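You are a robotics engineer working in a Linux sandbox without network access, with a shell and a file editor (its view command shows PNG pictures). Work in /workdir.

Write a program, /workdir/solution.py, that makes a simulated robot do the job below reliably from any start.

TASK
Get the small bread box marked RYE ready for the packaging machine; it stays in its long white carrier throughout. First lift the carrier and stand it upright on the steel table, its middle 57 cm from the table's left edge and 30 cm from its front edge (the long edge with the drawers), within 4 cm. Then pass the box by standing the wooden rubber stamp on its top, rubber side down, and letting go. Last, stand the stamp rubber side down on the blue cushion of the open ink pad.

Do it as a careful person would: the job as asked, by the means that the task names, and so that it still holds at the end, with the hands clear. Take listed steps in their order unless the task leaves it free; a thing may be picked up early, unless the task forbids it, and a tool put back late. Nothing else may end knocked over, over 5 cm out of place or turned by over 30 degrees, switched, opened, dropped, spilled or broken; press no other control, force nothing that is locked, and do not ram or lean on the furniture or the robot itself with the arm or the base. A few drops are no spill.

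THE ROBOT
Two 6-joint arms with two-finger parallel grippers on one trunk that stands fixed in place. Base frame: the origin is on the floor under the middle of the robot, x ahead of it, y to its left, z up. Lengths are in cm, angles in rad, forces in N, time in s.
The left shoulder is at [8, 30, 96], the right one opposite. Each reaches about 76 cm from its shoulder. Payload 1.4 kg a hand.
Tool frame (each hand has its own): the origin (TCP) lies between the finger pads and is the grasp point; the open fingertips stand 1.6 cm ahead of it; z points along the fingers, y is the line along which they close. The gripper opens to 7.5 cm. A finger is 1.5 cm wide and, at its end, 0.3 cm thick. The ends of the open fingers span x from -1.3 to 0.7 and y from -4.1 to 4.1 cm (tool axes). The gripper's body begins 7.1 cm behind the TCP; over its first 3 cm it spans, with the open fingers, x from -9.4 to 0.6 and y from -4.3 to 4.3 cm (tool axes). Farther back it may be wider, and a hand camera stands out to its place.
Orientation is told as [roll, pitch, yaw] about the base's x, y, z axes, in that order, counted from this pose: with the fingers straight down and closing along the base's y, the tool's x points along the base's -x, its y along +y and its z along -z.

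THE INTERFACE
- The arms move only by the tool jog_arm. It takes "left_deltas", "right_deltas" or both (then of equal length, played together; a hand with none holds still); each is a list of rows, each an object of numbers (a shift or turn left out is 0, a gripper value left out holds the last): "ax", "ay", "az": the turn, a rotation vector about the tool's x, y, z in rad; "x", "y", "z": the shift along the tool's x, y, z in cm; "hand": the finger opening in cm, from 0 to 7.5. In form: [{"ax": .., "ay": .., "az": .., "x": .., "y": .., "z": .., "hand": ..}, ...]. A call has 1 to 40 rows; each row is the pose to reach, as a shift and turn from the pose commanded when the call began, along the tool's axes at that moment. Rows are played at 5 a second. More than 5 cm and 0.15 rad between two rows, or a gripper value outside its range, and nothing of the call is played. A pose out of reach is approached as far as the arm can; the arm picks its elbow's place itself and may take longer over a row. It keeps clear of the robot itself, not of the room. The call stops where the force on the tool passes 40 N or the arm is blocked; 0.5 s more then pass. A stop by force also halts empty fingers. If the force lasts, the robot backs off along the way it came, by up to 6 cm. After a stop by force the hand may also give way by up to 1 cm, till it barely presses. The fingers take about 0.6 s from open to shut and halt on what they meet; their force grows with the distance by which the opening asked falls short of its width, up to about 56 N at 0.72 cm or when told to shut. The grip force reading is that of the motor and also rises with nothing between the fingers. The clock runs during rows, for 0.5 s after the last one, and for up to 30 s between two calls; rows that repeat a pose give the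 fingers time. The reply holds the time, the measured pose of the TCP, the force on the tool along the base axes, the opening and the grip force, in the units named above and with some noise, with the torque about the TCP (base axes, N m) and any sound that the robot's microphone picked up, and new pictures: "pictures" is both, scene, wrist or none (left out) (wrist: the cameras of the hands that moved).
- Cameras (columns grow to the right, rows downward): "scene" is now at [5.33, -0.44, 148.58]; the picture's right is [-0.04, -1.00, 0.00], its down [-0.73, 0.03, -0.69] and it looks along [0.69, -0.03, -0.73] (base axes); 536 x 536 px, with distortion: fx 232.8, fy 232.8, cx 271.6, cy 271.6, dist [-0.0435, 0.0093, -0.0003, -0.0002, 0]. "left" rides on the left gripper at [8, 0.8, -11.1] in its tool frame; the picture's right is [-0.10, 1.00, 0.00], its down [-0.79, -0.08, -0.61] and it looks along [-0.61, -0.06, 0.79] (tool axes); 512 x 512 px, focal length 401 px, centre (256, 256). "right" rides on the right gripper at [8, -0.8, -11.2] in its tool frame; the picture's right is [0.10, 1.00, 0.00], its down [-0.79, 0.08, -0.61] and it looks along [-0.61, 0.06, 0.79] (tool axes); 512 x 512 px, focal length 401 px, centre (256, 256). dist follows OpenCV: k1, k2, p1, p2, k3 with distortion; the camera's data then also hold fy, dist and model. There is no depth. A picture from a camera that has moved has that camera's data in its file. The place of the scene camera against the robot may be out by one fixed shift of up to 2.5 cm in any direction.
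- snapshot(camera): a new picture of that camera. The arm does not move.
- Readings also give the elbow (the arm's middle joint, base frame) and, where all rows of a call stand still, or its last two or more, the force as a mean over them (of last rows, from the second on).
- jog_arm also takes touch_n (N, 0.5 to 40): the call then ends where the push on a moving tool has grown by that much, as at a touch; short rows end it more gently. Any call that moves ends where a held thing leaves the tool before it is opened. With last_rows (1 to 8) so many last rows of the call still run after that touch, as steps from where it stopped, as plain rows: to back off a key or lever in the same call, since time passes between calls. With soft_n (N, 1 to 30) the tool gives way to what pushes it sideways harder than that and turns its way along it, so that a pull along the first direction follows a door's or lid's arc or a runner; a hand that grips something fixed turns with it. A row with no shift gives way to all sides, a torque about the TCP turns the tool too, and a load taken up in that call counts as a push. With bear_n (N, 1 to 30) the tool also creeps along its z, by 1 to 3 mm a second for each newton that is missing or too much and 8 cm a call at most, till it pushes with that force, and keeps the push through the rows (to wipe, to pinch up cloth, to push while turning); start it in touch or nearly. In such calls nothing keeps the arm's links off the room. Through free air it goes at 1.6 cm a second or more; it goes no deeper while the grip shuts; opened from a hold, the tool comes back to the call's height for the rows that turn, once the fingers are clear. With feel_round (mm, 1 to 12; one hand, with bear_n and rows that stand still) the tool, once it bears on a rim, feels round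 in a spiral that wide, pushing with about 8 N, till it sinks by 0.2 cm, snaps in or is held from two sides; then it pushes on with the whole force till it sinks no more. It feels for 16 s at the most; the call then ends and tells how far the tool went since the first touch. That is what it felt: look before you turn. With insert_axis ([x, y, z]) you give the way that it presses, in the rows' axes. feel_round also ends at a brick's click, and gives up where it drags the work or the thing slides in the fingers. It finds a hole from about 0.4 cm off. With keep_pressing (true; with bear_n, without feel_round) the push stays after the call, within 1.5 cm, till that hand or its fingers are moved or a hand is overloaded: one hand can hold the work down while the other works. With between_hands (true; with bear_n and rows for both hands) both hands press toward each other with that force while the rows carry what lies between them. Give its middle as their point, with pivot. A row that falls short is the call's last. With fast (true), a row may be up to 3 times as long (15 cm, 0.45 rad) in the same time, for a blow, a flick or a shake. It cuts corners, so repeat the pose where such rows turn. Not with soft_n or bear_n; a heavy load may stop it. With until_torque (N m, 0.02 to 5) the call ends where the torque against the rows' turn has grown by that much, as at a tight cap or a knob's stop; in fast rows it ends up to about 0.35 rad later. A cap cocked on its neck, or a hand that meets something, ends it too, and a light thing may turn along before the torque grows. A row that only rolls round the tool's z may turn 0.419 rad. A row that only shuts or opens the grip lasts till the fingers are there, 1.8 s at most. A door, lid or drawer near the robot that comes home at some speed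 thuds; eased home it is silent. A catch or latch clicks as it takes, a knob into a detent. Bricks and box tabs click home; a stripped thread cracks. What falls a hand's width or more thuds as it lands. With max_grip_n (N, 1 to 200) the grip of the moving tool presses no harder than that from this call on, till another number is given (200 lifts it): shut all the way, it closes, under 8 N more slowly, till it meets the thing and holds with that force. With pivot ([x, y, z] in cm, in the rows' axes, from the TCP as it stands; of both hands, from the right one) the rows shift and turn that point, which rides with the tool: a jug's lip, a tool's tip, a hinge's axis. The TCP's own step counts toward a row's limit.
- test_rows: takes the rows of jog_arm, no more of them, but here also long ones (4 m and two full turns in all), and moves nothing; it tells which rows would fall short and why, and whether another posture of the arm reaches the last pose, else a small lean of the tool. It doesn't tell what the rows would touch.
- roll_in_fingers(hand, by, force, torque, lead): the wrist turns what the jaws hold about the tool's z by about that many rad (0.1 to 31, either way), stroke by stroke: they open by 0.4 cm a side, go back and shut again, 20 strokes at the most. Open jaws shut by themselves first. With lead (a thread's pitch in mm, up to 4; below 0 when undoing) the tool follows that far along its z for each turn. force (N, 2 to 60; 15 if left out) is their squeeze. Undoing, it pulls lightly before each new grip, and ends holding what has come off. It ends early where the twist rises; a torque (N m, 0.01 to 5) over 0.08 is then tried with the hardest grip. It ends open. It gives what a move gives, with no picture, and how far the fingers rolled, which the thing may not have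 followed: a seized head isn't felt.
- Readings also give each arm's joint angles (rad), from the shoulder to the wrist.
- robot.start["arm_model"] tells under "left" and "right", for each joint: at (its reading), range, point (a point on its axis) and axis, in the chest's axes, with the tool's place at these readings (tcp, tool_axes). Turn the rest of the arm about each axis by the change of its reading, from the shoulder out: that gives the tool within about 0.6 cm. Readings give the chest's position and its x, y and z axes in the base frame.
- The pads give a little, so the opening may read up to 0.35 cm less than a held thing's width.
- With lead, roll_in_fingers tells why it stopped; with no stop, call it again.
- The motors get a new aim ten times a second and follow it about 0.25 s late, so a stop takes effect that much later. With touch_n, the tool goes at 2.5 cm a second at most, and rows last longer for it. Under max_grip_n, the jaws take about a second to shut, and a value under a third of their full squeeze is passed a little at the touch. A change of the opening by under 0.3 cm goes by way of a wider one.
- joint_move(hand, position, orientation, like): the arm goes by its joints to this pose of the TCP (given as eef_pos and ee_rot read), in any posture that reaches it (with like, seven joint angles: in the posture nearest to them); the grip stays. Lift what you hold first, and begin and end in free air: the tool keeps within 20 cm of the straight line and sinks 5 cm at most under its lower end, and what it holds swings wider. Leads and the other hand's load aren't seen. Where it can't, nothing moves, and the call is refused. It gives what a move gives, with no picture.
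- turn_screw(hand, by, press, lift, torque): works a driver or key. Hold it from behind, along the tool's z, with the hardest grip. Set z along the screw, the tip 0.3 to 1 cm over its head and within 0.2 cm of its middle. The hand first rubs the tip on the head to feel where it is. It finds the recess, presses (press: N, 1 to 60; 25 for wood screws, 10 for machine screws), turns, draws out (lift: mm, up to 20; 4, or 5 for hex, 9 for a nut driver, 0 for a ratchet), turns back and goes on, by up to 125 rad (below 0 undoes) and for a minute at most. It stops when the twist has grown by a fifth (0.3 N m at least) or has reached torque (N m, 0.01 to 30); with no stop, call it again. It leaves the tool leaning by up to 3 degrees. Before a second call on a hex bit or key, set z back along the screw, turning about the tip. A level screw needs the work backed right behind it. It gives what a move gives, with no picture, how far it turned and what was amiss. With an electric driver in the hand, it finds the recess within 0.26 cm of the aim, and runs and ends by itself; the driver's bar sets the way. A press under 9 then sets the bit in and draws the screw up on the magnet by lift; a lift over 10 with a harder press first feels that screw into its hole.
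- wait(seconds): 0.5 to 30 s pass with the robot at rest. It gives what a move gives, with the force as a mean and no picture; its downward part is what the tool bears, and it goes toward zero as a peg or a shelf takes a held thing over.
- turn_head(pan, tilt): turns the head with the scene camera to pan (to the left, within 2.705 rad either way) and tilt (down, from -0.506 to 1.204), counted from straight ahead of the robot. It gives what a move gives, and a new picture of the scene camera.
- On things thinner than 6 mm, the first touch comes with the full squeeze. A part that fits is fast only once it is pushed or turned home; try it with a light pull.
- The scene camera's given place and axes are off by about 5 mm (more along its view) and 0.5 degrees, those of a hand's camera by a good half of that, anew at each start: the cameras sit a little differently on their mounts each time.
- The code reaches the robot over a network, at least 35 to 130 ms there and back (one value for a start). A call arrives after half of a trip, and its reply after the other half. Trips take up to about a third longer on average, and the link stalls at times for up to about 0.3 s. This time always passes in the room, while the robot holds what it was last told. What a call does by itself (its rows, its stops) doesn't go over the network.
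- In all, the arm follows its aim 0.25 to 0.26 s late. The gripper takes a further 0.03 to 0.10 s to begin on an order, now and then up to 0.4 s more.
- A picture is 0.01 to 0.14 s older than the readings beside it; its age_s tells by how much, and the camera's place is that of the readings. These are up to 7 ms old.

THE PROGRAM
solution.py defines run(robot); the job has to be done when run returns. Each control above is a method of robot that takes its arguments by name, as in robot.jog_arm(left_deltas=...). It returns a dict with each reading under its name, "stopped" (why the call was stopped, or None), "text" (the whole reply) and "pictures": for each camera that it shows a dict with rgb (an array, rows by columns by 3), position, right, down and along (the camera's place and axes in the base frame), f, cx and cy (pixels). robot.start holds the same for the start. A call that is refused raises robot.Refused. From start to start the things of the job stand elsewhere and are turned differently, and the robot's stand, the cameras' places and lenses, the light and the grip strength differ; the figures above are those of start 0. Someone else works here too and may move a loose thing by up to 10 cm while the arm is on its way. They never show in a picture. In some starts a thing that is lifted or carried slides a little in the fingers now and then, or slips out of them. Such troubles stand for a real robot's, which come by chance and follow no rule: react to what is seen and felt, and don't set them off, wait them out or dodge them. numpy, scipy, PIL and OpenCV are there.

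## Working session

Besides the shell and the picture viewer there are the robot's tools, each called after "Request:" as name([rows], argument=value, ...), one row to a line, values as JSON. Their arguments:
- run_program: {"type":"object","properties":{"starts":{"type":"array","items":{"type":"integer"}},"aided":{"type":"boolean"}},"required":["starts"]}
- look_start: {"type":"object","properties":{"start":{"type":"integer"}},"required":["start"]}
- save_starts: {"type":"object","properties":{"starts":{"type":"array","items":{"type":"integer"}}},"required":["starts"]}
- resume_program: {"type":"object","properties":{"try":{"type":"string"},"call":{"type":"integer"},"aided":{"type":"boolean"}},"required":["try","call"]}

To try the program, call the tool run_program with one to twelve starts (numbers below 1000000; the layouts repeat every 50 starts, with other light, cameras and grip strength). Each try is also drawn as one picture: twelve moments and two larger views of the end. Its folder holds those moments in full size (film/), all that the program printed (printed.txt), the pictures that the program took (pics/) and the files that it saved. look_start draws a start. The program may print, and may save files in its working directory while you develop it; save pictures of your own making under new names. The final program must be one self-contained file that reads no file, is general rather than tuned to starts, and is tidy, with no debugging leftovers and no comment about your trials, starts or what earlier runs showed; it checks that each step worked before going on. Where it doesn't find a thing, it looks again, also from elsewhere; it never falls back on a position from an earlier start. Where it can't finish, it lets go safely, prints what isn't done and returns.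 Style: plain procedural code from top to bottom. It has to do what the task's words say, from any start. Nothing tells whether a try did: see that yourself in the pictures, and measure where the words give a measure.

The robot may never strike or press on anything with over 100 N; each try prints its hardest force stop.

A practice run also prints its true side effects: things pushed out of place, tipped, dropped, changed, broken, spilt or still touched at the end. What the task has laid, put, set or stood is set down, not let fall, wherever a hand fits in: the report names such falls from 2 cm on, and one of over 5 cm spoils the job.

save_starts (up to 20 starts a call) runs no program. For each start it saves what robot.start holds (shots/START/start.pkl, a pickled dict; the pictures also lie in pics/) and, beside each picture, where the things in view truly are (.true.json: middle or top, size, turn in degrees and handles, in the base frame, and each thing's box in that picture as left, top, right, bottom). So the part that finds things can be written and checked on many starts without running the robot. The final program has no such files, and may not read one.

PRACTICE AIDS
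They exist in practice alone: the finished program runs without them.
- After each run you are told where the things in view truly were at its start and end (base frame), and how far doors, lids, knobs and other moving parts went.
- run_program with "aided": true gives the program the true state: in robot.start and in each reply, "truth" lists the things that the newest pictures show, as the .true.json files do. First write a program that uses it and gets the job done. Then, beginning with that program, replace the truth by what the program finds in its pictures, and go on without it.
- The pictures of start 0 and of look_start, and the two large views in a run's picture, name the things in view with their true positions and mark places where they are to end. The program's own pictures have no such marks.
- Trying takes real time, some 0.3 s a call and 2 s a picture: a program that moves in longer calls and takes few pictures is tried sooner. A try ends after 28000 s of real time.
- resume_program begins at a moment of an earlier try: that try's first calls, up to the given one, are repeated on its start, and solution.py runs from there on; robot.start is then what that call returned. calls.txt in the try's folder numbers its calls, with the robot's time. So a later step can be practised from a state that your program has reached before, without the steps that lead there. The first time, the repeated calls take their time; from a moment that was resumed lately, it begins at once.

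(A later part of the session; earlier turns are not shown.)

```bash
cd /workdir/dev; cat p_head.py p_geo.py p_move.py
```

```text
"""Move the bread carrier to its place, pass the RYE box with the stamp, put the stamp on the ink pad.

Lengths are in cm. Headings, dips and yaws are in degrees. A pose is a pair (position, rotation matrix).
The head camera finds things roughly; a hand's camera then measures them against that hand.
"""
import itertools

import cv2
import numpy as np
from scipy.optimize import least_squares
from scipy.spatial.transform import Rotation

STEPS = ("standing the carrier in its place", "passing the box", "standing the stamp on the ink pad")
HANDS = ("left", "right")
UP = np.array([0.0, 0.0, 1.0])

# The workplace
TABLE_Z = 86.0
GOAL_FROM_FRONT, GOAL_FROM_LEFT = 30.0, 57.0
BOX_TOP, BOX_HALF, RING_RADIUS = 11.5, 6.0, 3.1
CUSHION_TOP, CUSHION_HALF = 1.4, np.array([4.8, 2.9])
PAD_HALF = np.array([5.5, 10.8])  # with the open lid, on whichever side it lies

# The carrier in its own frame: origin on the table under its middle, x to its back, y to its left
END_WALL_Y = {"left": 19.0, "right": -18.65}
FRONT_WALL_BACK, FRONT_WALL_TOP, RIGHT_WALL_TOP = -5.9, 11.85, 13.8
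CARRIER_HALF = np.array([7.3, 19.35])
BOLTS = np.array([[-6.7, y, z] for y in (18.06, 6.19, -5.93, -17.03) for z in (10.33, 5.46)])
LID_IN_CARRIER = np.array([0.5, 0.1, 11.5])
LOAD_PER_HAND, CARRY_HEIGHT = 5.6, 3.6

# The stamp in its own frame: origin in the middle of the rubber, x along the block
HANDLE = np.array([[1.6, 0.89], [3.64, 0.69], [5.37, 1.39], [5.98, 1.59], [6.9, 1.5], [7.34, 1.14], [7.8, 0.0]])
BLOCK_HALF, RUBBER_HALF = np.array([3.1, 1.6]), np.array([2.9, 1.4])
RUBBER_TOP, BLOCK_TOP, KNOB_Z = 0.34, 1.6, 6.3
STANDING = np.zeros(3), np.eye(3)
ON_ITS_SIDE = np.array([-3.0, 0.0, 1.6]), np.array([[0.0, 0.0, 1.0], [1.0, 0.0, 0.0], [0.0, 1.0, 0.0]])
ON_ITS_END = np.array([-2.4, 0.0, 3.4]), Rotation.from_euler("y", 107, degrees=True).as_matrix()
RESTS = ((STANDING, 180), (ON_ITS_SIDE, 360), (ON_ITS_END, 360))

# The arms
SWIVEL = {"left": np.array([6.0, 30.0, 96.0]), "right": np.array([6.0, -30.0, 96.0])}
UPPER_ARM, FOREARM, WRIST_LINK = 26.4, 25.2, 7.4
WRIST_IN_TOOL = np.array([-4.4, 0.0, -16.6])
STIFFNESS = (1000.0, 8000.0, 8000.0)  # wrist, elbow, shoulder in N cm per rad
OPEN = 7.5
KNOB_IN_TOOL = np.array([-0.3, 0.0, -0.6])
HAND_POINTS = np.array([[x, y * side, z] for side in (-1, 1) for x, y, z in (
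    (0.7, 4.1, 1.6), (-1.3, 4.1, 1.6), (0.7, 5.2, -3.0), (0.7, 6.3, -6.0), (0.7, 6.3, -9.5), (0.7, 2.0, -7.5),
    (-9.4, 4.3, -7.1), (-9.4, 4.3, -11.0), (4.5, 1.5, -12.0), (9.3, 2.3, -10.0), (9.0, 2.3, -13.0), (-1.0, 3.5, -17.0))])
DIPS, STEEP_DIPS, HEADINGS = (4, 9, 14, 18, 22, 26, 30, 35, 42), (50, 60, 72, 85, 92, 100), np.arange(-70, 91, 10)

# The cameras
GOOD_FIT, FAIR_FIT = 0.5, 0.33
HEAD_VIEWS = ((0.08, 0.87), (0.3, 0.95), (-0.15, 0.8), (0.1, 1.1))

state = {}  # the robot, its last reading and the poses that its hands are commanded to
scene = {}  # the poses of the things, as last seen


# ---------------------------------------------------------------- geometry

def turn(yaw):
    return Rotation.from_euler("z", yaw, degrees=True).as_matrix()


def spin(vector):
    return Rotation.from_rotvec(vector).as_matrix()


def from_readings(angles):
    return Rotation.from_euler("xyz", angles).as_matrix() @ np.diag([-1.0, 1.0, -1.0])


def attitude(dip, heading):
    """Jaws level, fingers pointing along the heading and dipping below the horizontal."""
    return from_readings(np.radians([0.0, dip - 90.0, heading]))


def bearing(vector):
    return float(np.degrees(np.arctan2(vector[1], vector[0])))


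def yaw_of(pose):
    return bearing(pose[1][:, 0])


def wrap(angle, period=180.0):
    return (angle + period / 2) % period - period / 2


def unit(vector):
    return vector / np.linalg.norm(vector, axis=-1, keepdims=True)


def between(start, end, share):
    twist = Rotation.from_matrix(end[1] @ start[1].T).as_rotvec()
    return start[0] + (end[0] - start[0]) * share, spin(twist * share) @ start[1]


def shifted(pose, shift):
    return pose[0] + np.asarray(shift, float), pose[1]


def heading_of(pose):
    return bearing(np.cross(pose[1][:, 1], UP))


def backed_off(pose, back, up):
    return shifted(pose, turn(heading_of(pose)) @ [-back, 0.0, up])


def dip_of(pose):
    return float(np.degrees(np.arctan2(-pose[1][2, 2], -pose[1][2, 0])))


def drawn_back(pose, distance):
    """A pose on the way to a grip, which a flat hand comes to from the front and a steep one from above."""
    rise = np.radians(np.interp(dip_of(pose), (42, 50), (19, 75)))
    return backed_off(pose, distance * np.cos(rise), distance * np.sin(rise))


def gap(one, other):
    """The distance between two poses, seen from above."""
    return float(np.linalg.norm(one[0][:2] - other[0][:2]))


def placed(frame, pose):
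    return frame[0] + frame[1] @ pose[0], frame[1] @ pose[1]


def relative(frame, pose):
    return frame[1].T @ (pose[0] - frame[0]), frame[1].T @ pose[1]


def tilt_of(pose):
    return float(np.degrees(np.arccos(np.clip(pose[1][2, 2], -1, 1))))


def arm_shape(hand, pose):
    """Wrist, elbow and shoulder points for a tool pose, their common axis, and the wrist's bend and roll in rad."""
    position, axes = pose
    hinge = position + axes @ WRIST_IN_TOOL
    outward = unit((hinge - SWIVEL[hand]) * [1, 1, 0])
    side = np.cross(UP, outward)
    link = unit(axes[:, 2] - side * (axes[:, 2] @ side))
    wrist, shoulder = hinge - WRIST_LINK * link, SWIVEL[hand] + 2.0 * outward
    span = np.linalg.norm(wrist - shoulder)
    rise = np.arccos(np.clip((UPPER_ARM ** 2 + span ** 2 - FOREARM ** 2) / (2 * UPPER_ARM * span), -1, 1))
    elbow = shoulder + UPPER_ARM * spin(-side * rise) @ unit(wrist - shoulder)
    forearm = unit(wrist - elbow)
    bend = np.arctan2(np.cross(forearm, link) @ side, forearm @ link) - 0.24
    return (wrist, elbow, shoulder), side, bend, np.arccos(np.clip(axes[:, 0] @ np.cross(side, link), -1, 1))


def spare_reach(hand, pose):
    wrist, _, shoulder = arm_shape(hand, pose)[0]
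    return UPPER_ARM + FOREARM - np.linalg.norm(wrist - shoulder)


def in_reach(hand, pose, spare=0.15):
    """The pose, drawn toward the shoulder and pitched as far as the arm needs."""
    nearer = unit((SWIVEL[hand] - pose[0]) * [1, 1, 0])
    for _ in range(6):
        _, side, bend, _ = arm_shape(hand, pose)
        short, overbent = max(spare - spare_reach(hand, pose), 0.0), bend - np.clip(bend, -1.5, 1.5)
        if short + abs(overbent) < 0.002:
            break
        pose = pose[0] + nearer * short, spin(-side * 0.7 * overbent) @ pose[1]
    return pose


def strain(hand, pose):
    """The cost of a posture: a stretched arm is weak and inexact."""
    _, side, bend, roll = arm_shape(hand, pose)
    spare = spare_reach(hand, pose)
    allowed = 0.1 < spare < 37.0 and abs(bend) < 1.48 and roll < 1.98 and abs(pose[1][:, 2] @ side) < 0.93
    return 3.0 * np.exp(-spare / 1.2) if allowed else np.inf


def against_sag(hand, pose, load):
    """The pose to command so that the soft joints give way to the wanted one under a load in N."""
    joints, side, _, _ = arm_shape(hand, pose)
    position, axes = pose
    for joint, stiffness in zip(joints, STIFFNESS):
        lever = np.cross(side, UP) @ (pose[0] - joint) + 2.0
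        lift = spin(-side * load * lever / stiffness)
        position, axes = joint + lift @ (position - joint), lift @ axes
    return position, axes


# ---------------------------------------------------------------- keeping clear of things

def obstacles(with_stamp=True):
    """What stands in the way, as blocks: a level pose, half widths, and the height of the top."""
    def block(frame, x, y, half, top):
        return (frame[0] + frame[1] @ [x, y, 0.0], frame[1]), np.array(half), TABLE_Z + top

    blocks = [block(box, 0, 0, [BOX_HALF, BOX_HALF], BOX_TOP) for box in scene.get("boxes", [])]
    if "table" in scene:
        blocks.append(block(scene["table"], 50, -100, [50, 100], 0.0))
    if "carrier" in scene:
        blocks.append(block(scene["carrier"], 0, 0, CARRIER_HALF, FRONT_WALL_TOP))
        blocks.append(block(scene["carrier"], 0, END_WALL_Y["right"], [CARRIER_HALF[0], 0.5], RIGHT_WALL_TOP))
    if "cushion" in scene:
        blocks.append(block(scene["cushion"], 0, 0, PAD_HALF, CUSHION_TOP + 0.2))
    if with_stamp and "stamp" in scene:
        foot, knob = scene["stamp"][0], knob_of(scene["stamp"])
        frame = (foot + knob) / 2, turn(bearing(knob - foot))
        blocks.append(block(frame, 0, 0, [gap((foot,), (knob,)) / 2 + 3, 3], max(knob[2], foot[2]) + 2 - TABLE_Z))
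    return blocks


def lift_needed(pose, points, blocks, margin):
    """How far a tool pose must rise for these points of the tool's frame to clear the blocks by a margin."""
    points = pose[0] + points @ pose[1].T
    lift = -np.inf
    for frame, half, top in blocks:
        over = np.all(np.abs((points - frame[0]) @ frame[1][:, :2]) < half + margin, axis=1)
        lift = max(lift, top + margin - points[over, 2].min(initial=np.inf))
    return lift


def hop(hand, start, goal, points, blocks, margin=3.0):
    """Waypoints along the straight line from start to goal, raised just enough to pass over the blocks."""
    line = [between(start, goal, share) for share in np.linspace(0, 1, 25)]
    droop = 1.0 + max(state["reads_high"][hand], 0.0)
    heights = np.array([pose[0][2] + max(lift_needed(pose, points, blocks, margin) + droop, 0) for pose in line])
    for first, last in itertools.combinations(range(len(line)), 2):
        chord = np.linspace(heights[first], heights[last], last - first + 1)
        heights[first:last + 1] = np.maximum(heights[first:last + 1], chord)
    return [(np.r_[pose[0][:2], height], pose[1]) for pose, height in zip(line, heights)] + [goal]


# ---------------------------------------------------------------- moving

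def measured(hand):
    reading = state["reading"]
    return np.array(reading[hand + "_eef_pos"]), from_readings(reading[hand + "_ee_rot"])


def opening(hand):
    return state["reading"][hand + "_gripper_width"]


def paced(paths, step):
    """Poses for the rows along the hands' paths from where they are commanded now, easing in and out.

    An arm that is nearly stretched strays from its readings unless it goes slowly.
    """
    fine, lengths = {}, []
    for hand, path in paths.items():
        path, shares = [state["aim"][hand]] + path, np.linspace(0, 1, 2 + 24 // len(path))[1:]
        path = fine[hand] = path[:1] + [in_reach(hand, between(*ends, share))
                                        for ends in zip(path, path[1:]) for share in shares]
        root = np.sqrt([max(spare_reach(hand, pose), 0.1) + 0.05 for pose in path])
        lengths += [np.abs(np.diff(8.0 * root - 9.0 * step / root)) + 1e-6,
                    [np.linalg.norm(b[0] - a[0]) for a, b in zip(path, path[1:])],
                    [32 * Rotation.from_matrix(b[1] @ a[1].T).magnitude() for a, b in zip(path, path[1:])]]
    marks = np.r_[0, np.cumsum(np.max(lengths, axis=0))]
    speeds = np.r_[0.5, np.ones(int(marks[-1] / step)), 0.6, 0.25] if marks[-1] > 0.1 else np.ones(1)
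    stops = np.interp(marks[-1] * np.cumsum(speeds) / speeds.sum(), marks, np.arange(len(marks)))
    legs = np.minimum(stops.astype(int), len(marks) - 2)
    return {hand: [between(path[leg], path[leg + 1], stop - leg) for leg, stop in zip(legs, stops)]
            for hand, path in fine.items()}


def follow(paths, step=3.0, width=None, hold=0, **options):
    """Command the hands along lists of poses. False if a call was cut short."""
    aim, grip = state["aim"], {} if width is None else {"hand": width}
    paths = {hand: path + path[-1:] * hold for hand, path in paced(paths, step).items()}
    for first in range(0, max(map(len, paths.values())), 40):
        for hand, path in paths.items():
            rows = [relative(aim[hand], pose) for pose in path[first:first + 40]]
            rows = [[*shift.tolist(), *Rotation.from_matrix(axes).as_rotvec().tolist()] for shift, axes in rows]
            options[hand + "_deltas"] = [dict(zip(("x", "y", "z", "ax", "ay", "az"), row), **grip) for row in rows]
        reading = state["reading"] = state["robot"].jog_arm(**options)
        if reading["stopped"] or "out of reach" in reading["text"]:
            aim.update({hand: measured(hand) for hand in paths})
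            state["adrift"].update(paths)
            return False
        aim.update({hand: path[first:first + 40][-1] for hand, path in paths.items()})
    return True


def send(goals, **options):
    return follow({hand: [goal] for hand, goal in goals.items()}, **options)


def settle(goals, within):
    """Make up for what the soft joints fall short of their goals in free air."""
    for _ in range(3):
        errors = {hand: goal[0] - measured(hand)[0] for hand, goal in goals.items()}
        errors = {hand: error for hand, error in errors.items() if np.linalg.norm(error) > within}
        if not errors:
            break
        if any(np.linalg.norm(state["aim"][hand][0] - measured(hand)[0]) > 2.5 for hand in errors):
            return False
        if not send({hand: shifted(state["aim"][hand], 0.8 * error) for hand, error in errors.items()}, step=1.5):
            return False
    return True


def lower_onto(hand, goal):
    """Go down in short steps, keeping over the goal, until the hand no longer follows."""
    for step in range(25):
        before = measured(hand)[0]
        aside = np.clip(0.7 * (goal[0] - before) * [1, 1, 0], -1.5, 1.5)
        if not send({hand: shifted(state["aim"][hand], aside - UP)}, step=0.7):
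            return
        height = measured(hand)[0][2]
        if step and before[2] - height < 0.5 and (height < goal[0][2] + 2 or height > state["aim"][hand][0][2] + 3):
            return


def travel(goals):
    """Take empty hands to their goals, over whatever is in the way."""
    goals = {hand: in_reach(hand, goal, 1.2) for hand, goal in goals.items()}
    return any(follow({hand: hop(hand, state["aim"][hand], goal, HAND_POINTS, obstacles(), margin)
                       for hand, goal in goals.items()}, step=4.0) for margin in (3.0, 6.0))


def set_jaws(hands, width, **options):
    return send({hand: state["aim"][hand] for hand in hands}, width=width, hold=3, **options)


def let_go(hands):
    """Stop pushing on what is held, and open the jaws. A free hand rests where it is commanded to."""
    send({hand: measured(hand) for hand in hands}, step=1.5)
    set_jaws(hands, OPEN)
    state["aim"].update({hand: measured(hand) for hand in state["adrift"].intersection(hands)})


def park(hands=HANDS):
    """Take the hands up and aside, out of the head's view of the table.

    After a call that was cut short the commanded pose is known only roughly; a move by the joints sets it anew.
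    """
    goals = {hand: (np.array([28.0, 48.0 * side, 110.0]), attitude(35, 25 * side))
             for hand, side in zip(HANDS, (1, -1)) if hand in hands}
    away = {hand: goal for hand, goal in goals.items() if np.linalg.norm(goal[0] - measured(hand)[0]) > 4}
    if away and not travel(away):
        return
    for hand in sorted(state["adrift"].intersection(hands)):
        angles = Rotation.from_matrix(goals[hand][1] @ from_readings(np.zeros(3))).as_euler("xyz")
        state["reading"] = state["robot"].joint_move(hand=hand, position=goals[hand][0].tolist(),
                                                     orientation=angles.tolist(),
                                                     like=list(state["reading"][hand + "_joint angles"]))
        state["aim"][hand] = goals[hand]
        state["adrift"].remove(hand)


# ---------------------------------------------------------------- looking

def look(camera):
    view = prepared(state["robot"].snapshot(camera=camera)["pictures"][camera])
    if camera == "scene":
        view["eye"] -= state["head_shift"]
    return view


def correct_head(shift):
    """Take a further shift off the place of the head's camera, and off all that it has seen."""
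    state["head_shift"] = state["head_shift"] + shift
    for name, known in scene.items():
        scene[name] = [shifted(box, -shift) for box in known] if name == "boxes" else shifted(known, -shift)


def levelled(hand, pose):
    """A level thing's pose as a hand saw it, freed of the tilt by which that hand's readings are off."""
    error, tcp = spin(np.cross(pose[1][:, 2], UP)), measured(hand)[0]
    return tcp + error @ (pose[0] - tcp), turn(yaw_of((None, error @ pose[1])))


def first_unsearched(poses):
    """The first of these poses near which no hand has looked for the stamp in vain."""
    return next((pose for pose in poses if all(gap(pose, other) > 4 for other in state["searched"])), None)


def note_things(view):
    """Enter what this picture of the head shows into the scene."""
    if "table" not in scene:
        table = table_corner(view)
        found = table and carrier_from_afar(view, table, height_spread=2.0)
        if not found:
            return {}
        correct_head(UP * (found[0][0][2] - TABLE_Z))
        view["eye"] -= state["head_shift"]
        scene["table"] = table_corner(view) or table
    seen = dict(zip(("carrier", "lid"), carrier_from_afar(view, scene["table"]) or ()))
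    seen["cushion"] = cushion_from_afar(view, scene["table"])
    if "lid" in seen:
        seen["boxes"] = [box for box in loose_boxes(view, scene["table"]) if gap(box, seen["lid"]) > 9]
        seen["stamp"] = first_unsearched(stamp_from_afar(view, scene["table"], seen["boxes"] + [seen["lid"]]))
    return {name: pose for name, pose in seen.items() if pose is not None}


def survey(*needed):
    """Look the table over with the hands aside, in further directions till all that is needed has been seen."""
    park()
    seen = {}
    for pan, tilt in HEAD_VIEWS:
        state["reading"] = state["robot"].turn_head(pan=pan, tilt=tilt)
        view = prepared(state["reading"]["pictures"]["scene"])
        view["eye"] -= state["head_shift"]
        seen = {**note_things(view), **seen}
        if all(name in seen for name in needed):
            break
    if "stamp" not in needed and "stamp" in scene and scene["stamp"][0][2] > TABLE_Z + 1:
        seen.pop("stamp", None)
    scene.update(seen)
    trace("survey", seen)
    return all(name in seen for name in needed)
```

```bash
cd /workdir/dev; cat p_plan.py
```

```text
# ---------------------------------------------------------------- carrying the carrier

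def carrier_goal():
    return scene["table"][0] + scene["table"][1] @ [GOAL_FROM_FRONT, -GOAL_FROM_LEFT, 0.0]


def wall_grip(hand, dip):
    """A pinch on an end wall, in the carrier's frame, with the inner finger just over the front wall."""
    depth = np.interp(dip, (15, 35), (2.9, 4.2)) if hand == "left" else 4.0
    slope = np.radians(dip)
    z = FRONT_WALL_TOP + (0.0 if hand == "left" else 0.4) - depth * np.tan(slope) + 0.65 / np.cos(slope)
    return np.array([FRONT_WALL_BACK + depth, END_WALL_Y[hand], z]), attitude(dip, 0)


def plan_carry():
    """The pose to stand the carrier in and the grips to hold it by, which keep both arms within reach."""
    goal = carrier_goal()
    nearer = unit((SWIVEL["left"] - goal) * [1, 1, 0])
    others = [block for block in obstacles() if block[2] > TABLE_Z and gap(block[0], scene["carrier"]) > 19]
    rim = rectangle_outline(CARRIER_HALF)(UP)[::4, :3]
    plans = []
    for short, yaw in itertools.product(np.arange(0, 3.5, 0.4), range(-4, 17, 4)):
        end = goal + short * nearer, scene["table"][1] @ turn(yaw)
        cost = 0.4 * short ** 2 + 0.04 * abs(yaw) + sum(2.0 * (lift_needed(end, rim, others, m) > 0) for m in (0.5, 1.5))
        grips = {}
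        for hand, dips, weight in (("left", (35, 30, 25, 20, 15), 0.04), ("right", (30, 20, 10), 0.015)):
            costs = [weight * (dips[0] - dip) + min(strain(hand, placed(end, wall_grip(hand, dip))), 99)
                     for dip in dips]
            cost, grips[hand] = cost + min(costs), wall_grip(hand, dips[np.argmin(costs)])
        plans.append((cost, end, grips))
    return min(plans, key=lambda plan: plan[0])[1:]


def carrier_by_hands():
    """Bring both hands before the carrier and measure it against each. None if it isn't found."""
    for back, height in ((14.0, 15.0), (17.0, 15.5), (15.0, 17.0)):
        carrier = scene["carrier"]
        travel({hand: placed(carrier, (np.array([-back, y, height]), attitude(43, 0)))
                for hand, y in zip(HANDS, (13.0, -12.5))})
        scene.update(zip(("carrier", "lid"), carrier_from_afar(look("scene"), scene["table"]) or ()))
        if gap(carrier, scene["carrier"]) < 2:
            seen = {hand: carrier_close(look(hand), scene["carrier"]) for hand in HANDS}
            if all(seen.values()) and gap(*seen.values()) < 7:
                seen = {hand: (levelled(hand, pose)[0], pose[1]) for hand, pose in seen.items()}
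                state["reads_high"] = {hand: pose[0][2] - TABLE_Z for hand, pose in seen.items()}
                correct_head((scene["carrier"][0] - between(*seen.values(), 0.5)[0]) * [1, 1, 0])
                return seen
    return None


def pinch_walls(seen, grips):
    """Take hold of both end walls of the carrier as each hand has seen it."""
    above = {}
    for hand, grip in grips.items():
        level = seen[hand][0], turn(yaw_of(seen[hand]))
        above[hand] = placed(level, shifted(grip, 3.0 * UP))[0], between(level, seen[hand], 0.8)[1] @ grip[1]
    if not (follow({hand: [backed_off((pose[0], state["aim"][hand][1]), 12.0, 3.5), backed_off(pose, 4.0, 2.8), pose]
                    for hand, pose in above.items()}, step=2.5) and settle(above, 0.5)):
        return False
    send({hand: shifted(state["aim"][hand], -3.7 * UP) for hand in HANDS}, step=1.0)
    set_jaws(HANDS, 0.0, max_grip_n=200)
    return all(0.4 < opening(hand) < 1.3 for hand in HANDS)


def within_reach(frame, grips):
    """The frame, drawn toward the robot as far as the arms need in order to hold it."""
    nearer = unit((SWIVEL["left"] - frame[0]) * [1, 1, 0])
    for short in np.arange(0, 12, 0.2):
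        trial = shifted(frame, nearer * short)
        if all(spare_reach(hand, placed(trial, grip)) > 0.15 for hand, grip in grips.items()):
            break
    return trial


def wall_level(hand, grip):
    """How high the nearest bolt lies in the hand's picture, in cm: it sinks as the wall slides in the fingers."""
    if opening(hand) < 0.4:
        return None
    view, tool = look(hand), measured(hand)
    view.update(eye=placed(grip, relative(tool, (view["eye"], tool[1])))[0], axes=view["axes"] @ tool[1] @ grip[1].T)
    return bolt_level(view, BOLTS[0 if hand == "left" else 6])


def lift_and_stand(end, grips):
    """Carry the pinched carrier low over the table and stand it down. False if it slid in a hand on the way."""
    start = scene["carrier"]
    held = {hand: relative(start, measured(hand)) for hand in HANDS}
    levels = {hand: wall_level(hand, grips[hand]) for hand in HANDS}
    legs = int(gap(start, end) / 4.5) + 1
    way = [shifted(between(start, end, leg / legs), CARRY_HEIGHT * UP) for leg in range(legs + 1)]
    trim, slid = dict.fromkeys(HANDS, 0.0), dict.fromkeys(HANDS, 0.0)
    for frame in [shifted(start, 2.0 * UP)] + way + [shifted(end, 1.8 * UP)]:
        frame = within_reach(frame, held)
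        goals = {hand: shifted(placed(frame, held[hand]), slid[hand] * UP) for hand in HANDS}
        aims = {hand: shifted(against_sag(hand, goal, LOAD_PER_HAND), trim[hand] * UP) for hand, goal in goals.items()}
        if not send(aims, step=1.8):
            break
        for hand, goal in goals.items():
            trim[hand] = np.clip(trim[hand] + 0.4 * (goal[0][2] - measured(hand)[0][2]), -1.5, 2.0)
            level = wall_level(hand, grips[hand])
            if opening(hand) < 0.4 or levels[hand] is not None:
                slid[hand] = CARRY_HEIGHT if level is None else max(levels[hand] - level, 0.0)
        trace("carry", (levels, slid))
        if max(slid.values()) > 1.2:
            break
    scene["carrier"] = np.r_[frame[0][:2], TABLE_Z], frame[1]
    for _ in range(2):
        floors = {hand: TABLE_Z + held[hand][0][2] + slid[hand] for hand in HANDS if opening(hand) > 0.4}
        if any(measured(hand)[0][2] > floor + 0.5 for hand, floor in floors.items()):
            send({hand: (np.r_[measured(hand)[0][:2], floor - 0.5], measured(hand)[1])
                  for hand, floor in floors.items()}, step=0.8)
    return max(slid.values()) <= 1.2


def release_walls():
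    let_go(HANDS)
    follow({hand: [backed_off(measured(hand), 2.0, 4.5), backed_off(measured(hand), 12.0, 7.0)] for hand in HANDS},
           step=2.0)


def place_carrier():
    """The first step. True once the carrier has been lifted and stands in its place."""
    lifted = False
    for attempt in range(10):
        seen = carrier_by_hands()
        trace("carrier by hands", seen)
        end, grips = plan_carry()
        trace("carry plan", (end, grips))
        carried = False
        if seen:
            if pinch_walls(seen, grips):
                lifted, carried = True, lift_and_stand(end, grips)
            release_walls()
        if not survey("carrier"):
            return False
        allowed = min(3.1 + 0.15 * attempt, 3.7)
        if lifted and (carried or attempt > 4) and gap(scene["carrier"], (carrier_goal(),)) < allowed:
            return True
    return False


# ---------------------------------------------------------------- planning the stamp's way

def on_knob(knob, axes):
    return knob - axes @ KNOB_IN_TOOL, axes


def stance_cost(hand, pose, blocks):
    """The cost of holding the knob at this tool pose, by the arm's posture and by how near it comes to things."""
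    cost = strain(hand, shifted(pose, 2.0 * UP))
    if np.isfinite(cost):
        points = HAND_POINTS + (HAND_POINTS[:, 2:] > -4) * (3.0 * UP @ pose[1]) * (dip_of(pose) > 45)
        poses = pose, drawn_back(pose, 4.0), drawn_back(pose, 8.0)
        for margin, penalty in ((3.0, 0.5), (2.0, 1.5), (1.0, np.inf)):
            if all(lift_needed(each, points, blocks, margin) <= 0 for each in poses):
                break
            cost += penalty
    return cost


def stance_costs(hand, foot, blocks):
    """For each dip and heading, the cost of holding the stamp with this hand while it stands at this place."""
    costs = np.full((len(DIPS), len(HEADINGS)), np.inf)
    for (row, dip), (column, heading) in itertools.product(enumerate(DIPS), enumerate(HEADINGS)):
        askew = heading - bearing(foot - SWIVEL[hand])
        if abs(askew) <= 48:
            pose = on_knob(foot + KNOB_Z * UP, attitude(dip, heading))
            costs[row, column] = stance_cost(hand, pose, blocks) + 0.0006 * askew ** 2 + 0.003 * (dip - 38) ** 2
    return costs


def missed_cost(hand, dip):
    """The extra cost of a pick that is like one that has just failed."""
    return sum(1.5 + 2.0 * (abs(dip - tried) < 3) for other, tried in state["missed"] if other == hand)


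def free_spots(blocks):
    """Places near the table's front where the stamp can be set down on its way."""
    table = scene["table"]
    spots = [table[0] + table[1] @ [x, -y, 0.0] for x in (6.0, 12.0) for y in np.arange(11.0, 85.0, 9.0)]
    raised = [block for block in blocks if block[2] > TABLE_Z]
    return [spot for spot in spots if lift_needed((spot, np.eye(3)), np.zeros((1, 3)), raised, 6.0) < 0]


def plan_righting():
    """A move that stands the lying stamp up, or else one that lays it down handier for that. None if there is none."""
    stamp, blocks, plans = scene["stamp"], obstacles(with_stamp=False), []
    spots = free_spots(blocks)
    for hand, dip, askew in itertools.product(HANDS, STEEP_DIPS, (0, -30, 30, 150, 180, 210)):
        pick = on_knob(knob_of(stamp), attitude(dip, bearing(stamp[1][:, 2]) + askew))
        cost = stance_cost(hand, pick, blocks) + missed_cost(hand, dip) + 0.04 * abs(wrap(askew)) + 0.02 * (92 - dip)
        if not np.isfinite(cost):
            continue
        for spot in spots:
            outward = bearing(spot - SWIVEL[hand])
            for heading in range(-45, 46, 15) if askew == 0 and dip > 80 else ():
                put = on_knob(spot + KNOB_Z * UP, attitude(dip - tilt_of(stamp) + 7, heading))
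                plans.append((cost + stance_cost(hand, put, blocks), (hand, "table", spot, pick[1], put[1])))
            for heading in outward + np.arange(-90, 91, 30):
                knob = spot + UP * HANDLE[:, 1].max() + 3.0 * turn(heading - askew)[:, 0]
                put = on_knob(knob, attitude(dip, heading))
                then = min(strain(other, on_knob(knob, attitude(85, bearing(knob - SWIVEL[other])))) for other in HANDS)
                extra = 8.0 + then + 0.0004 * wrap(heading - askew - outward, 360) ** 2
                if np.isfinite(extra):
                    foot = placed(put, relative(pick, stamp))[0]
                    plans.append((cost + extra + stance_cost(hand, put, blocks), (hand, "table", foot, pick[1], put[1])))
    cost, plan = min(plans, key=lambda plan: plan[0], default=(np.inf, None))
    trace("righting plan", plan and (cost, *plan[:3], dip_of(plan[2:4]), heading_of(plan[2:4]), dip_of(plan[3:]), heading_of(plan[3:])))
    return plan if np.isfinite(cost) else None


def plan_stamp(passed):
    """The first move of the cheapest way to the box's lid, unless it is passed, and on to the cushion, or None.

    The knob is round, so each move may turn the stamp; in the end it has to lie along the cushion.
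    """
    stamp, lid, cushion = scene["stamp"], scene["lid"], scene.get("cushion")
    blocks = obstacles(with_stamp=False)
    places = [("here", stamp[0], 0.0)]
    places += [("table", spot, 1.0 * (relative(scene["table"], (spot, UP))[0][0] < 9)) for spot in free_spots(blocks)]
    if not passed:
        places += [("lid", lid[0], 0.0)] + [("lid", lid[0] + off * unit((SWIVEL[hand] - lid[0]) * [1, 1, 0]), off ** 2 / 4)
                                            for hand in HANDS for off in (1.4, 2.7)]
    if cushion:
        places.append(("cushion", cushion[0], 0.0))
    kinds = np.array([kind for kind, _, _ in places])
    stances = np.array([[stance_costs(hand, foot, blocks) for _, foot, _ in places] for hand in HANDS])
    stances[:, 0] += np.array([[missed_cost(hand, dip) for dip in DIPS] for hand in HANDS])[..., None]
    turns = np.rint((HEADINGS - HEADINGS[:, None]) / 10).astype(int) % 18
    # moves[hand, from, to, dip, heading at the pick, heading at the place]
    moves = stances[:, :, None, :, :, None] + stances[:, None, :, :, None, :] + 3.0
    moves += np.array([extra for _, _, extra in places])[:, None, None, None]
    moves[:, :, 0] = np.inf
    by_turn = np.stack([moves[..., turns == k].min(axis=(0, 3, 4), initial=np.inf) for k in range(18)], axis=-1)
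    onward = (np.arange(18)[:, None] + np.arange(18)) % 18

    def costs_on(arrived, through):
        """For each place and turn so far, the cost still to come for a stamp that has just been stood there."""
        costs = arrived
        for _ in range(3):
            leaving = (by_turn[:, :, None] + costs[:, onward]).min(axis=(1, 3))
            costs = np.where(np.isin(kinds, through)[:, None], leaving, arrived)
        return costs, leaving

    to_come = np.full((len(places), 18), np.inf)
    if cushion:
        askew = np.abs(wrap(yaw_of(stamp) + 10 * np.arange(18) - yaw_of(cushion)))
        to_come[-1] = np.where(askew < 11, 0.1 * askew, np.inf)
    to_come, leaving = costs_on(to_come, ["table"])
    if not passed:
        yaws = np.radians(yaw_of(stamp) + 10 * np.arange(18) - yaw_of(lid))
        depths = RUBBER_HALF @ np.abs([np.cos(yaws), np.sin(yaws)])
        fronts = np.array([gap((foot,), lid) for _, foot, _ in places])[:, None] + depths
        on_lid = np.minimum(leaving, 100.0) + np.maximum(fronts - BOX_HALF + 2.2, 0.0) ** 2
        to_come = costs_on(np.where((kinds == "lid")[:, None], on_lid, np.inf), ["table"])[0]
    first = moves[:, 0] + to_come[:, turns][:, None]
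    if not np.isfinite(first.min()):
        return None
    hand, place, dip, pick, put = np.unravel_index(first.argmin(), first.shape)
    trace("stamp plan", (HANDS[hand], places[place][0], places[place][1], DIPS[dip], HEADINGS[pick], HEADINGS[put], first.min()))
    return HANDS[hand], *places[place][:2], attitude(DIPS[dip], HEADINGS[pick]), attitude(DIPS[dip], HEADINGS[put])
```

```bash
cd /workdir/dev; cat p_job.py p_dbg.py; cat aim.py sum.py
```

```text
# ---------------------------------------------------------------- moving the stamp

def sight_target(hand, kind, foot, axes):
    """Measure the cushion or the lid with the empty hand, or give None if it isn't found.

    Gives by how much this hand's readings differ from the scene there, and the yaw that the stamp needs, if any.
    """
    for back in (0.0, 4.0):
        if kind == "cushion":
            travel({hand: backed_off(on_knob(foot + KNOB_Z * UP, axes), 4.5 + back, 0.5 + back / 2)})
            known = scene["cushion"]
            seen = cushion_close(look(hand), known, 4.5)
        else:
            over = np.r_[foot[:2], TABLE_Z + 15.0], attitude(43, heading_of((foot, axes)))
            travel({hand: backed_off(over, 15.0 + back, 0.0)})
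            known = scene["carrier"]
            seen = carrier_close(look(hand), known)
        trace(kind + " close", seen)
        if seen:
            seen = levelled(hand, seen)
            return seen[0] - known[0], yaw_of(seen) if kind == "cushion" else None
    return (UP * state["reads_high"][hand], None) if kind == "lid" else None


def sight_stamp(hand, axes):
    """Measure the stamp against the hand from a little way off. None if it isn't as the move was planned for."""
    expected = scene["stamp"]
    ground = expected[0] + UP * (state["reads_high"][hand] - 2.0 * lying(expected))
    pose = on_knob(knob_of(expected), axes if lying(expected) else attitude(40, heading_of((None, axes))))
    for distance in (1.0, 1.4):
        travel({hand: backed_off(pose, *distance * np.array((6.0, 11.0) if lying(expected) else (11.0, 6.5)))})
        stamp, quality = stamp_anyhow(look(hand), ground)
        trace("stamp first", (stamp, quality))
        if quality > GOOD_FIT:
            break
    else:
        state["searched"].append(scene.pop("stamp"))
        return None
    if not lying(stamp):
        stamp = levelled(hand, stamp)
    if not (lying(stamp) or lying(expected)):
        state["reads_high"][hand] = np.clip(stamp[0][2] - expected[0][2], -2.5, 3.5)
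    if gap((knob_of(stamp),), (knob_of(expected),)) > 4.5 or stamp[1][:, 2] @ expected[1][:, 2] < 0.93:
        scene["stamp"] = shifted(stamp, -UP * state["reads_high"][hand])
        return None
    return stamp


def grip_knob(hand, stamp, axes):
    """Close in on the knob, looking again at each step, and grip it. Gives the stamp's pose in the tool, or None."""
    in_tool = KNOB_IN_TOOL + [0.0, 0.0, 1.6 * lying(stamp)]
    goal = drawn_back((knob_of(stamp) - axes @ in_tool, axes), 3.7)
    follow({hand: [drawn_back(goal, 3.3), goal]}, step=2.0)
    stamp, quality = stamp_close(look(hand), stamp, 2.5)
    for slack in (1.0, 1.0, 1.0, 1.2, 1.5, 2.0):
        trace("stamp near", (stamp, quality))
        if quality < FAIR_FIT:
            break
        error = knob_of(stamp) - placed(measured(hand), (in_tool, axes))[0]
        if np.all(np.abs(error @ axes) < slack * np.array([0.45, 0.4, 0.7])):
            held = relative(measured(hand), stamp)
            if lying(stamp):
                lower_onto(hand, shifted(measured(hand), -UP))
                send({hand: measured(hand)})
            set_jaws([hand], 0.0, max_grip_n=45)
            if 2.3 < opening(hand) < 3.5:
                return held
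            let_go([hand])
            break
        goal = shifted(measured(hand), error)
        if not (send({hand: shifted(state["aim"][hand], error)}, step=1.5) and settle({hand: goal}, 0.3)):
            break
        stamp, quality = stamp_again(look(hand), stamp)
    state["missed"].append((hand, dip_of((None, axes))))
    send({hand: drawn_back(state["aim"][hand], 8.5)}, step=2.0)
    return None


def holding_stamp(hand):
    return opening(hand) > 1.0


def stamp_in_tool(hand, held):
    """The held stamp's pose in the tool's frame, measured anew, since it may have slid."""
    stamp, quality = stamp_again(look(hand), placed(measured(hand), held))
    trace("stamp held", (stamp, quality))
    return relative(measured(hand), stamp) if quality > GOOD_FIT else held


def carry_stamp(hand, held, goal, margin):
    """Draw the held stamp back, take it over what is in the way, and bring it in toward the goal from the front."""
    points = np.vstack([HAND_POINTS, held[0] + rectangle_outline(BLOCK_HALF)(UP)[::3, :3] @ held[1].T])
    start, blocks = state["aim"][hand], obstacles(with_stamp=False)
    leave, enter = (backed_off(pose, 13.0 * (pose[0][2] > TABLE_Z + 15), 0.0) for pose in (start, goal))
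    legs = [start, goal] if gap(start, goal) < 12 else [start, leave, enter, goal]
    path = [pose for ends in zip(legs, legs[1:]) for pose in hop(hand, *ends, points, blocks, margin)[:-1]]
    return follow({hand: path + [goal]}, step=2.5)


def target_shift(kind):
    """How far someone has moved the cushion or the lid, as far as the head can tell past the arm."""
    if kind == "table":
        return np.zeros(3)
    view = look("scene")
    if kind == "cushion":
        seen = {"cushion": cushion_from_afar(view, scene["table"])}
    else:
        seen = dict(zip(("carrier", "lid"), carrier_from_afar(view, scene["table"]) or ()))
    trace("target now", (seen.get(kind), scene[kind]))
    if not (seen.get(kind) and 2.5 < gap(seen[kind], scene[kind]) < 13):
        return np.zeros(3)
    shift = seen[kind][0] - scene[kind][0]
    scene.update(seen)
    return shift


def put_stamp(hand, held, foot, axes, kind, yaw):
    """Carry the held stamp to a place and set it down, turned to a yaw if one is given. Gives its pose, or None."""
    def tool_pose():
        stamp = None, axes @ held[1]
        lean = np.cross(stamp[1][:, 2], UP) * (not lying(stamp))
        lean *= max(1 - 0.12 / max(np.linalg.norm(lean), 1e-6), 0)
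        twist = 0.0 if yaw is None else np.clip(wrap(yaw - yaw_of(stamp)), -15, 15)
        turned = turn(twist) @ spin(lean) @ axes
        return foot - turned @ held[0], turned

    for margin in (2.5, 5.0, 7.0):
        arrived = carry_stamp(hand, held, shifted(tool_pose(), 3.2 * UP), margin)
        if not holding_stamp(hand):
            return None
        held = stamp_in_tool(hand, held)
        if arrived:
            break
    if arrived:
        foot = foot + target_shift(kind)
        goal = tool_pose()
        send({hand: shifted(goal, 2.6 * UP)}, step=1.5)
    else:
        goal = np.r_[measured(hand)[0][:2], TABLE_Z + KNOB_Z], measured(hand)[1]
    lower_onto(hand, goal)
    trace("lowered", None)
    return placed(measured(hand), held) if holding_stamp(hand) else None


def rests_on_cushion(stamp, cushion, eye):
    """Whether the whole rubber is on the cushion, by one picture of both."""
    height = (stamp[0] - cushion[0]) @ cushion[1][:, 2]
    sight = stamp[0] - eye
    foot, axes = relative(cushion, (stamp[0] - 0.6 * sight * height / (sight @ cushion[1][:, 2]), stamp[1]))
    overhang = np.abs(foot[:2]) + np.abs(axes[:2, :2]) @ RUBBER_HALF - CUSHION_HALF
    trace("on cushion", (foot, yaw_of((foot, axes)), height, overhang))
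    return abs(height) < 1.3 and overhang.max() < -0.15


def check_stamp(hand, stamp, kind, height, offset):
    """Draw back from the released stamp and note where it is. True if it stands upright on the target."""
    start = state["aim"][hand]
    send({hand: backed_off(start, 5.0, 1.0)}, step=2.0)
    for back, up, dip in ((8.0, 1.5, max(dip_of(start), 30)), (11.0, 5.5, 42)):
        send({hand: (backed_off(start, back, up)[0], attitude(dip, heading_of(start)))}, step=2.0)
        view = look(hand)
        seen, quality = stamp_close(view, stamp, 2.5)
        trace("stamp put", (seen, quality))
        if quality < GOOD_FIT or tilt_of(seen) > 18:
            continue
        scene["stamp"] = np.r_[(levelled(hand, seen)[0] - offset)[:2], height], turn(yaw_of(seen))
        if kind == "table":
            return True
        if kind == "lid":
            return np.abs(relative(scene["lid"], scene["stamp"])[0][:2]).max() < 4.0
        cushion = cushion_close(view, shifted(scene["cushion"], offset), 2.5, seen)
        if cushion and rests_on_cushion(seen, cushion, view["eye"]):
            return True
    return False


def move_stamp(hand, kind, foot, pick_axes, put_axes):
    """One pick and place. True if the stamp is then seen to stand where it should."""
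    park([other for other in HANDS if other != hand])
    target = kind == "table" or sight_target(hand, kind, foot, put_axes)
    stamp = target and sight_stamp(hand, pick_axes)
    held = stamp and grip_knob(hand, stamp, pick_axes)
    if not held:
        return False
    offset, yaw = (UP * state["reads_high"][hand], None) if kind == "table" else target
    del scene["stamp"]
    state.update(missed=[], searched=[])
    send({hand: shifted(state["aim"][hand], 3.0 * UP)}, step=1.5)
    stamp = holding_stamp(hand) and put_stamp(hand, stamp_in_tool(hand, held), foot + offset, put_axes, kind, yaw)
    let_go([hand])
    if stamp and not lying(stamp):
        return check_stamp(hand, stamp, kind, foot[2], offset)
    send({hand: backed_off(state["aim"][hand], 3.0, 7.0)}, step=2.0)
    return False


def find_stamp():
    """Enter the likeliest pose of the stamp into the scene: where the head sees it, or else on the lid or the pad."""
    if not survey("carrier", "stamp"):
        guess = first_unsearched([scene[name] for name in ("lid", "cushion") if name in scene])
        if guess:
            scene["stamp"] = guess
    return "stamp" in scene


def bring_stamp(kind):
    """Stand the stamp on the lid or on the cushion, by as many moves as that takes."""
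    for _ in range(16):
        if "stamp" not in scene and not find_stamp():
            return False
        plan = plan_righting() if lying(scene["stamp"]) else plan_stamp(passed=kind == "cushion")
        if plan is None:
            state["searched"].append(scene.pop("stamp"))
        elif move_stamp(*plan):
            if plan[1] == kind:
                return True
        elif "stamp" in scene:
            known = scene["stamp"]
            survey("carrier", kind)
            scene["stamp"] = known
    return False


# ---------------------------------------------------------------- the job

def do_job(undone):
    """Take the steps in their order, striking each off the list once it is seen to be done."""
    send({hand: shifted(measured(hand), 9.0 * UP) for hand in HANDS})
    send({hand: (np.r_[measured(hand)[0][:2], 110.0], attitude(35, 0)) for hand in HANDS})
    if not (survey("carrier") and place_carrier()):
        return
    undone.remove(STEPS[0])
    if not bring_stamp("lid"):
        return
    undone.remove(STEPS[1])
    if not (survey("carrier", "cushion") and bring_stamp("cushion")):
        return
    undone.remove(STEPS[2])
    if survey("carrier") and gap(scene["carrier"], (carrier_goal(),)) > 3.9 and not place_carrier():
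        undone.append(STEPS[0])


def set_down_and_let_go():
    """Lower whatever the hands hold till it is borne, and open them."""
    state["aim"] = {hand: measured(hand) for hand in HANDS}
    hands = [hand for hand in HANDS if opening(hand) < OPEN - 1]
    if hands:
        send({hand: shifted(measured(hand), -16.0 * UP) for hand in hands}, step=1.0, touch_n=10)
        let_go(hands)
        send({hand: backed_off(measured(hand), 6.0, 6.0) for hand in hands}, step=2.0)


def run(robot):
    scene.clear()
    state.update(robot=robot, reading=robot.start, head_shift=np.zeros(3), reads_high=dict.fromkeys(HANDS, 0.0),
                 adrift=set(HANDS), missed=[], searched=[])
    state["aim"] = {hand: measured(hand) for hand in HANDS}
    undone = list(STEPS)
    try:
        do_job(undone)
    except robot.Refused as refusal:
        print("A call was refused:", refusal)
    set_down_and_let_go()
    park()
    print("Not done: " + "; ".join(undone) if undone else "Done.")


# ---------------------------------------------------------------- development only
import pickle, traceback
DEBUG = 0
LOG, TRACE, TRUTH, LINES = [], [], {}, []
def fmt(x):
    if isinstance(x, dict): return '{' + ', '.join('%s: %s' % (k, fmt(v)) for k, v in x.items()) + '}'
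    if isinstance(x, tuple) and len(x) == 2 and getattr(x[1], 'shape', 0) == (3, 3):
        return '<%.1f %.1f %.1f y%.0f t%.0f>' % (*x[0], yaw_of(x), tilt_of(x))
    if isinstance(x, (tuple, list)): return '(' + ', '.join(map(fmt, x)) + ')'
    if isinstance(x, np.ndarray): return str(x.round(2).tolist())
    if isinstance(x, (float, np.floating)): return '%.2f' % x
    return str(x)
def trace(name, value):
    TRACE.append((len(LOG) - 1, name, pickle.loads(pickle.dumps(value)))); LINES.append('>> %s %s' % (name, fmt(value)))
class Spy:
    def __init__(self, robot):
        self.robot = robot; self.start = robot.start; self.Refused = robot.Refused
        self.note('start', {}, robot.start)
    def note(self, name, kw, r):
        LOG.append((name, {k: v for k, v in r.items() if k != 'pictures'}, list(r.get('pictures') or {}), dict(state.get('aim', {}))))
        n = len(LOG) - 1
        if name == 'jog_arm':
            for h in HANDS:
                if h + '_deltas' in kw:
                    R = from_readings(r[h + '_ee_rot'])
                    LINES.append('#%d %s %s dip %.0f hd %.0f q %.2f Fz %.0f w %.2f t %.0f' % (n, h[0], fmt(np.round(r[h + '_eef_pos'], 1)), np.degrees(np.arcsin(-R[2, 2])), bearing(np.cross(R[:, 1], UP)), r[h + '_joint angles'][3], r[h + '_force'][2], r[h + '_gripper_width'], r['clock']))
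        elif name != 'start':
            LINES.append('#%d %s %s' % (n, name, list(kw.values())))
        for l in r['text'].split('\n'):
            if not l.startswith(('clock', 'left_', 'right_', 'chest', 'head', 'stops so far', 'taken')) and 'joints allow' not in l: LINES.append('   TEXT ' + l[:170])
        for t in r.get('truth', []):
            key = t['name'] + ('T' if 'top' in t else '')
            if key in ('walled loaf carrier', 'rubber stamp', 'ink padT', 'small white bread box', 'bread block'):
                now = (t.get('centre') or t['top'], t.get('yaw'), t.get('tilt'))
                if TRUTH.get(key) != now: LINES.append('      = %s %s y%s t%s' % (key, *now))
                TRUTH[key] = now
    def __getattr__(self, name):
        def call(**kw):
            r = getattr(self.robot, name)(**kw); self.note(name, kw, r); return r
        return call
_run = run
def run(robot):
    try: _run(Spy(robot))
    except Exception:
        LINES.append(traceback.format_exc()); print('CRASH', traceback.format_exc()[-400:])
    finally:
        pickle.dump(LOG, open('log.pkl', 'wb')); pickle.dump(TRACE, open('trace.pkl', 'wb')); open('log.txt', 'w').write('\n'.join(LINES) + '\n')
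from lib import *
L=pickle.load(open(sys.argv[1]+'/log.pkl','rb'));a,b=int(sys.argv[2]),int(sys.argv[3]);hs=sys.argv[4] if len(sys.argv)>4 else 'lr'
for i in range(a,min(b+1,len(L)-1)):
    name,r,pics,_=L[i]
    if name!='jog_arm': continue
    aim=L[i+1][3];o='#%d'%i
    for h in HANDS:
        if h[0] in hs:
            m=(np.array(r[h+'_eef_pos']),from_readings(r[h+'_ee_rot']))
            o+=' %s meas %s d%.0f aim %s d%.0f F %s |'%(h[0],m[0].round(1),dip_of(m),aim[h][0].round(1),dip_of(aim[h]),np.round(r[h+'_force']))
    print(o,'STOP' if r['stopped'] else '')
"""one line per run: judged by truth"""
from lib import *
import re
for d in sys.argv[1:]:
    if not os.path.exists(d+'/log.pkl'): print(d,'no log');continue
    L=pickle.load(open(d+'/log.pkl','rb'));TR=pickle.load(open(d+'/trace.pkl','rb'));txt=open(d+'/log.txt').read()
    n=lambda name:sum(1 for x in TR if x[1]==name)
    flags=[l.strip()[5:75] for l in txt.split('\n') if 'TEXT' in l]
    slid=max([max(v[1].values()) for i,nm,v in TR if nm=='carry'] or [0])
    print(os.path.basename(d),'carries',n('carry plan'),'slid %.1f'%slid,'plans',n('stamp plan'),'right',n('righting plan'),'moves',n('lowered'),'surveys',n('survey'),'t %.0f'%[x[1]['clock'] for x in L if 'clock' in x[1]][-1],flags,'CRASH' if 'Traceback' in txt else '')
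```

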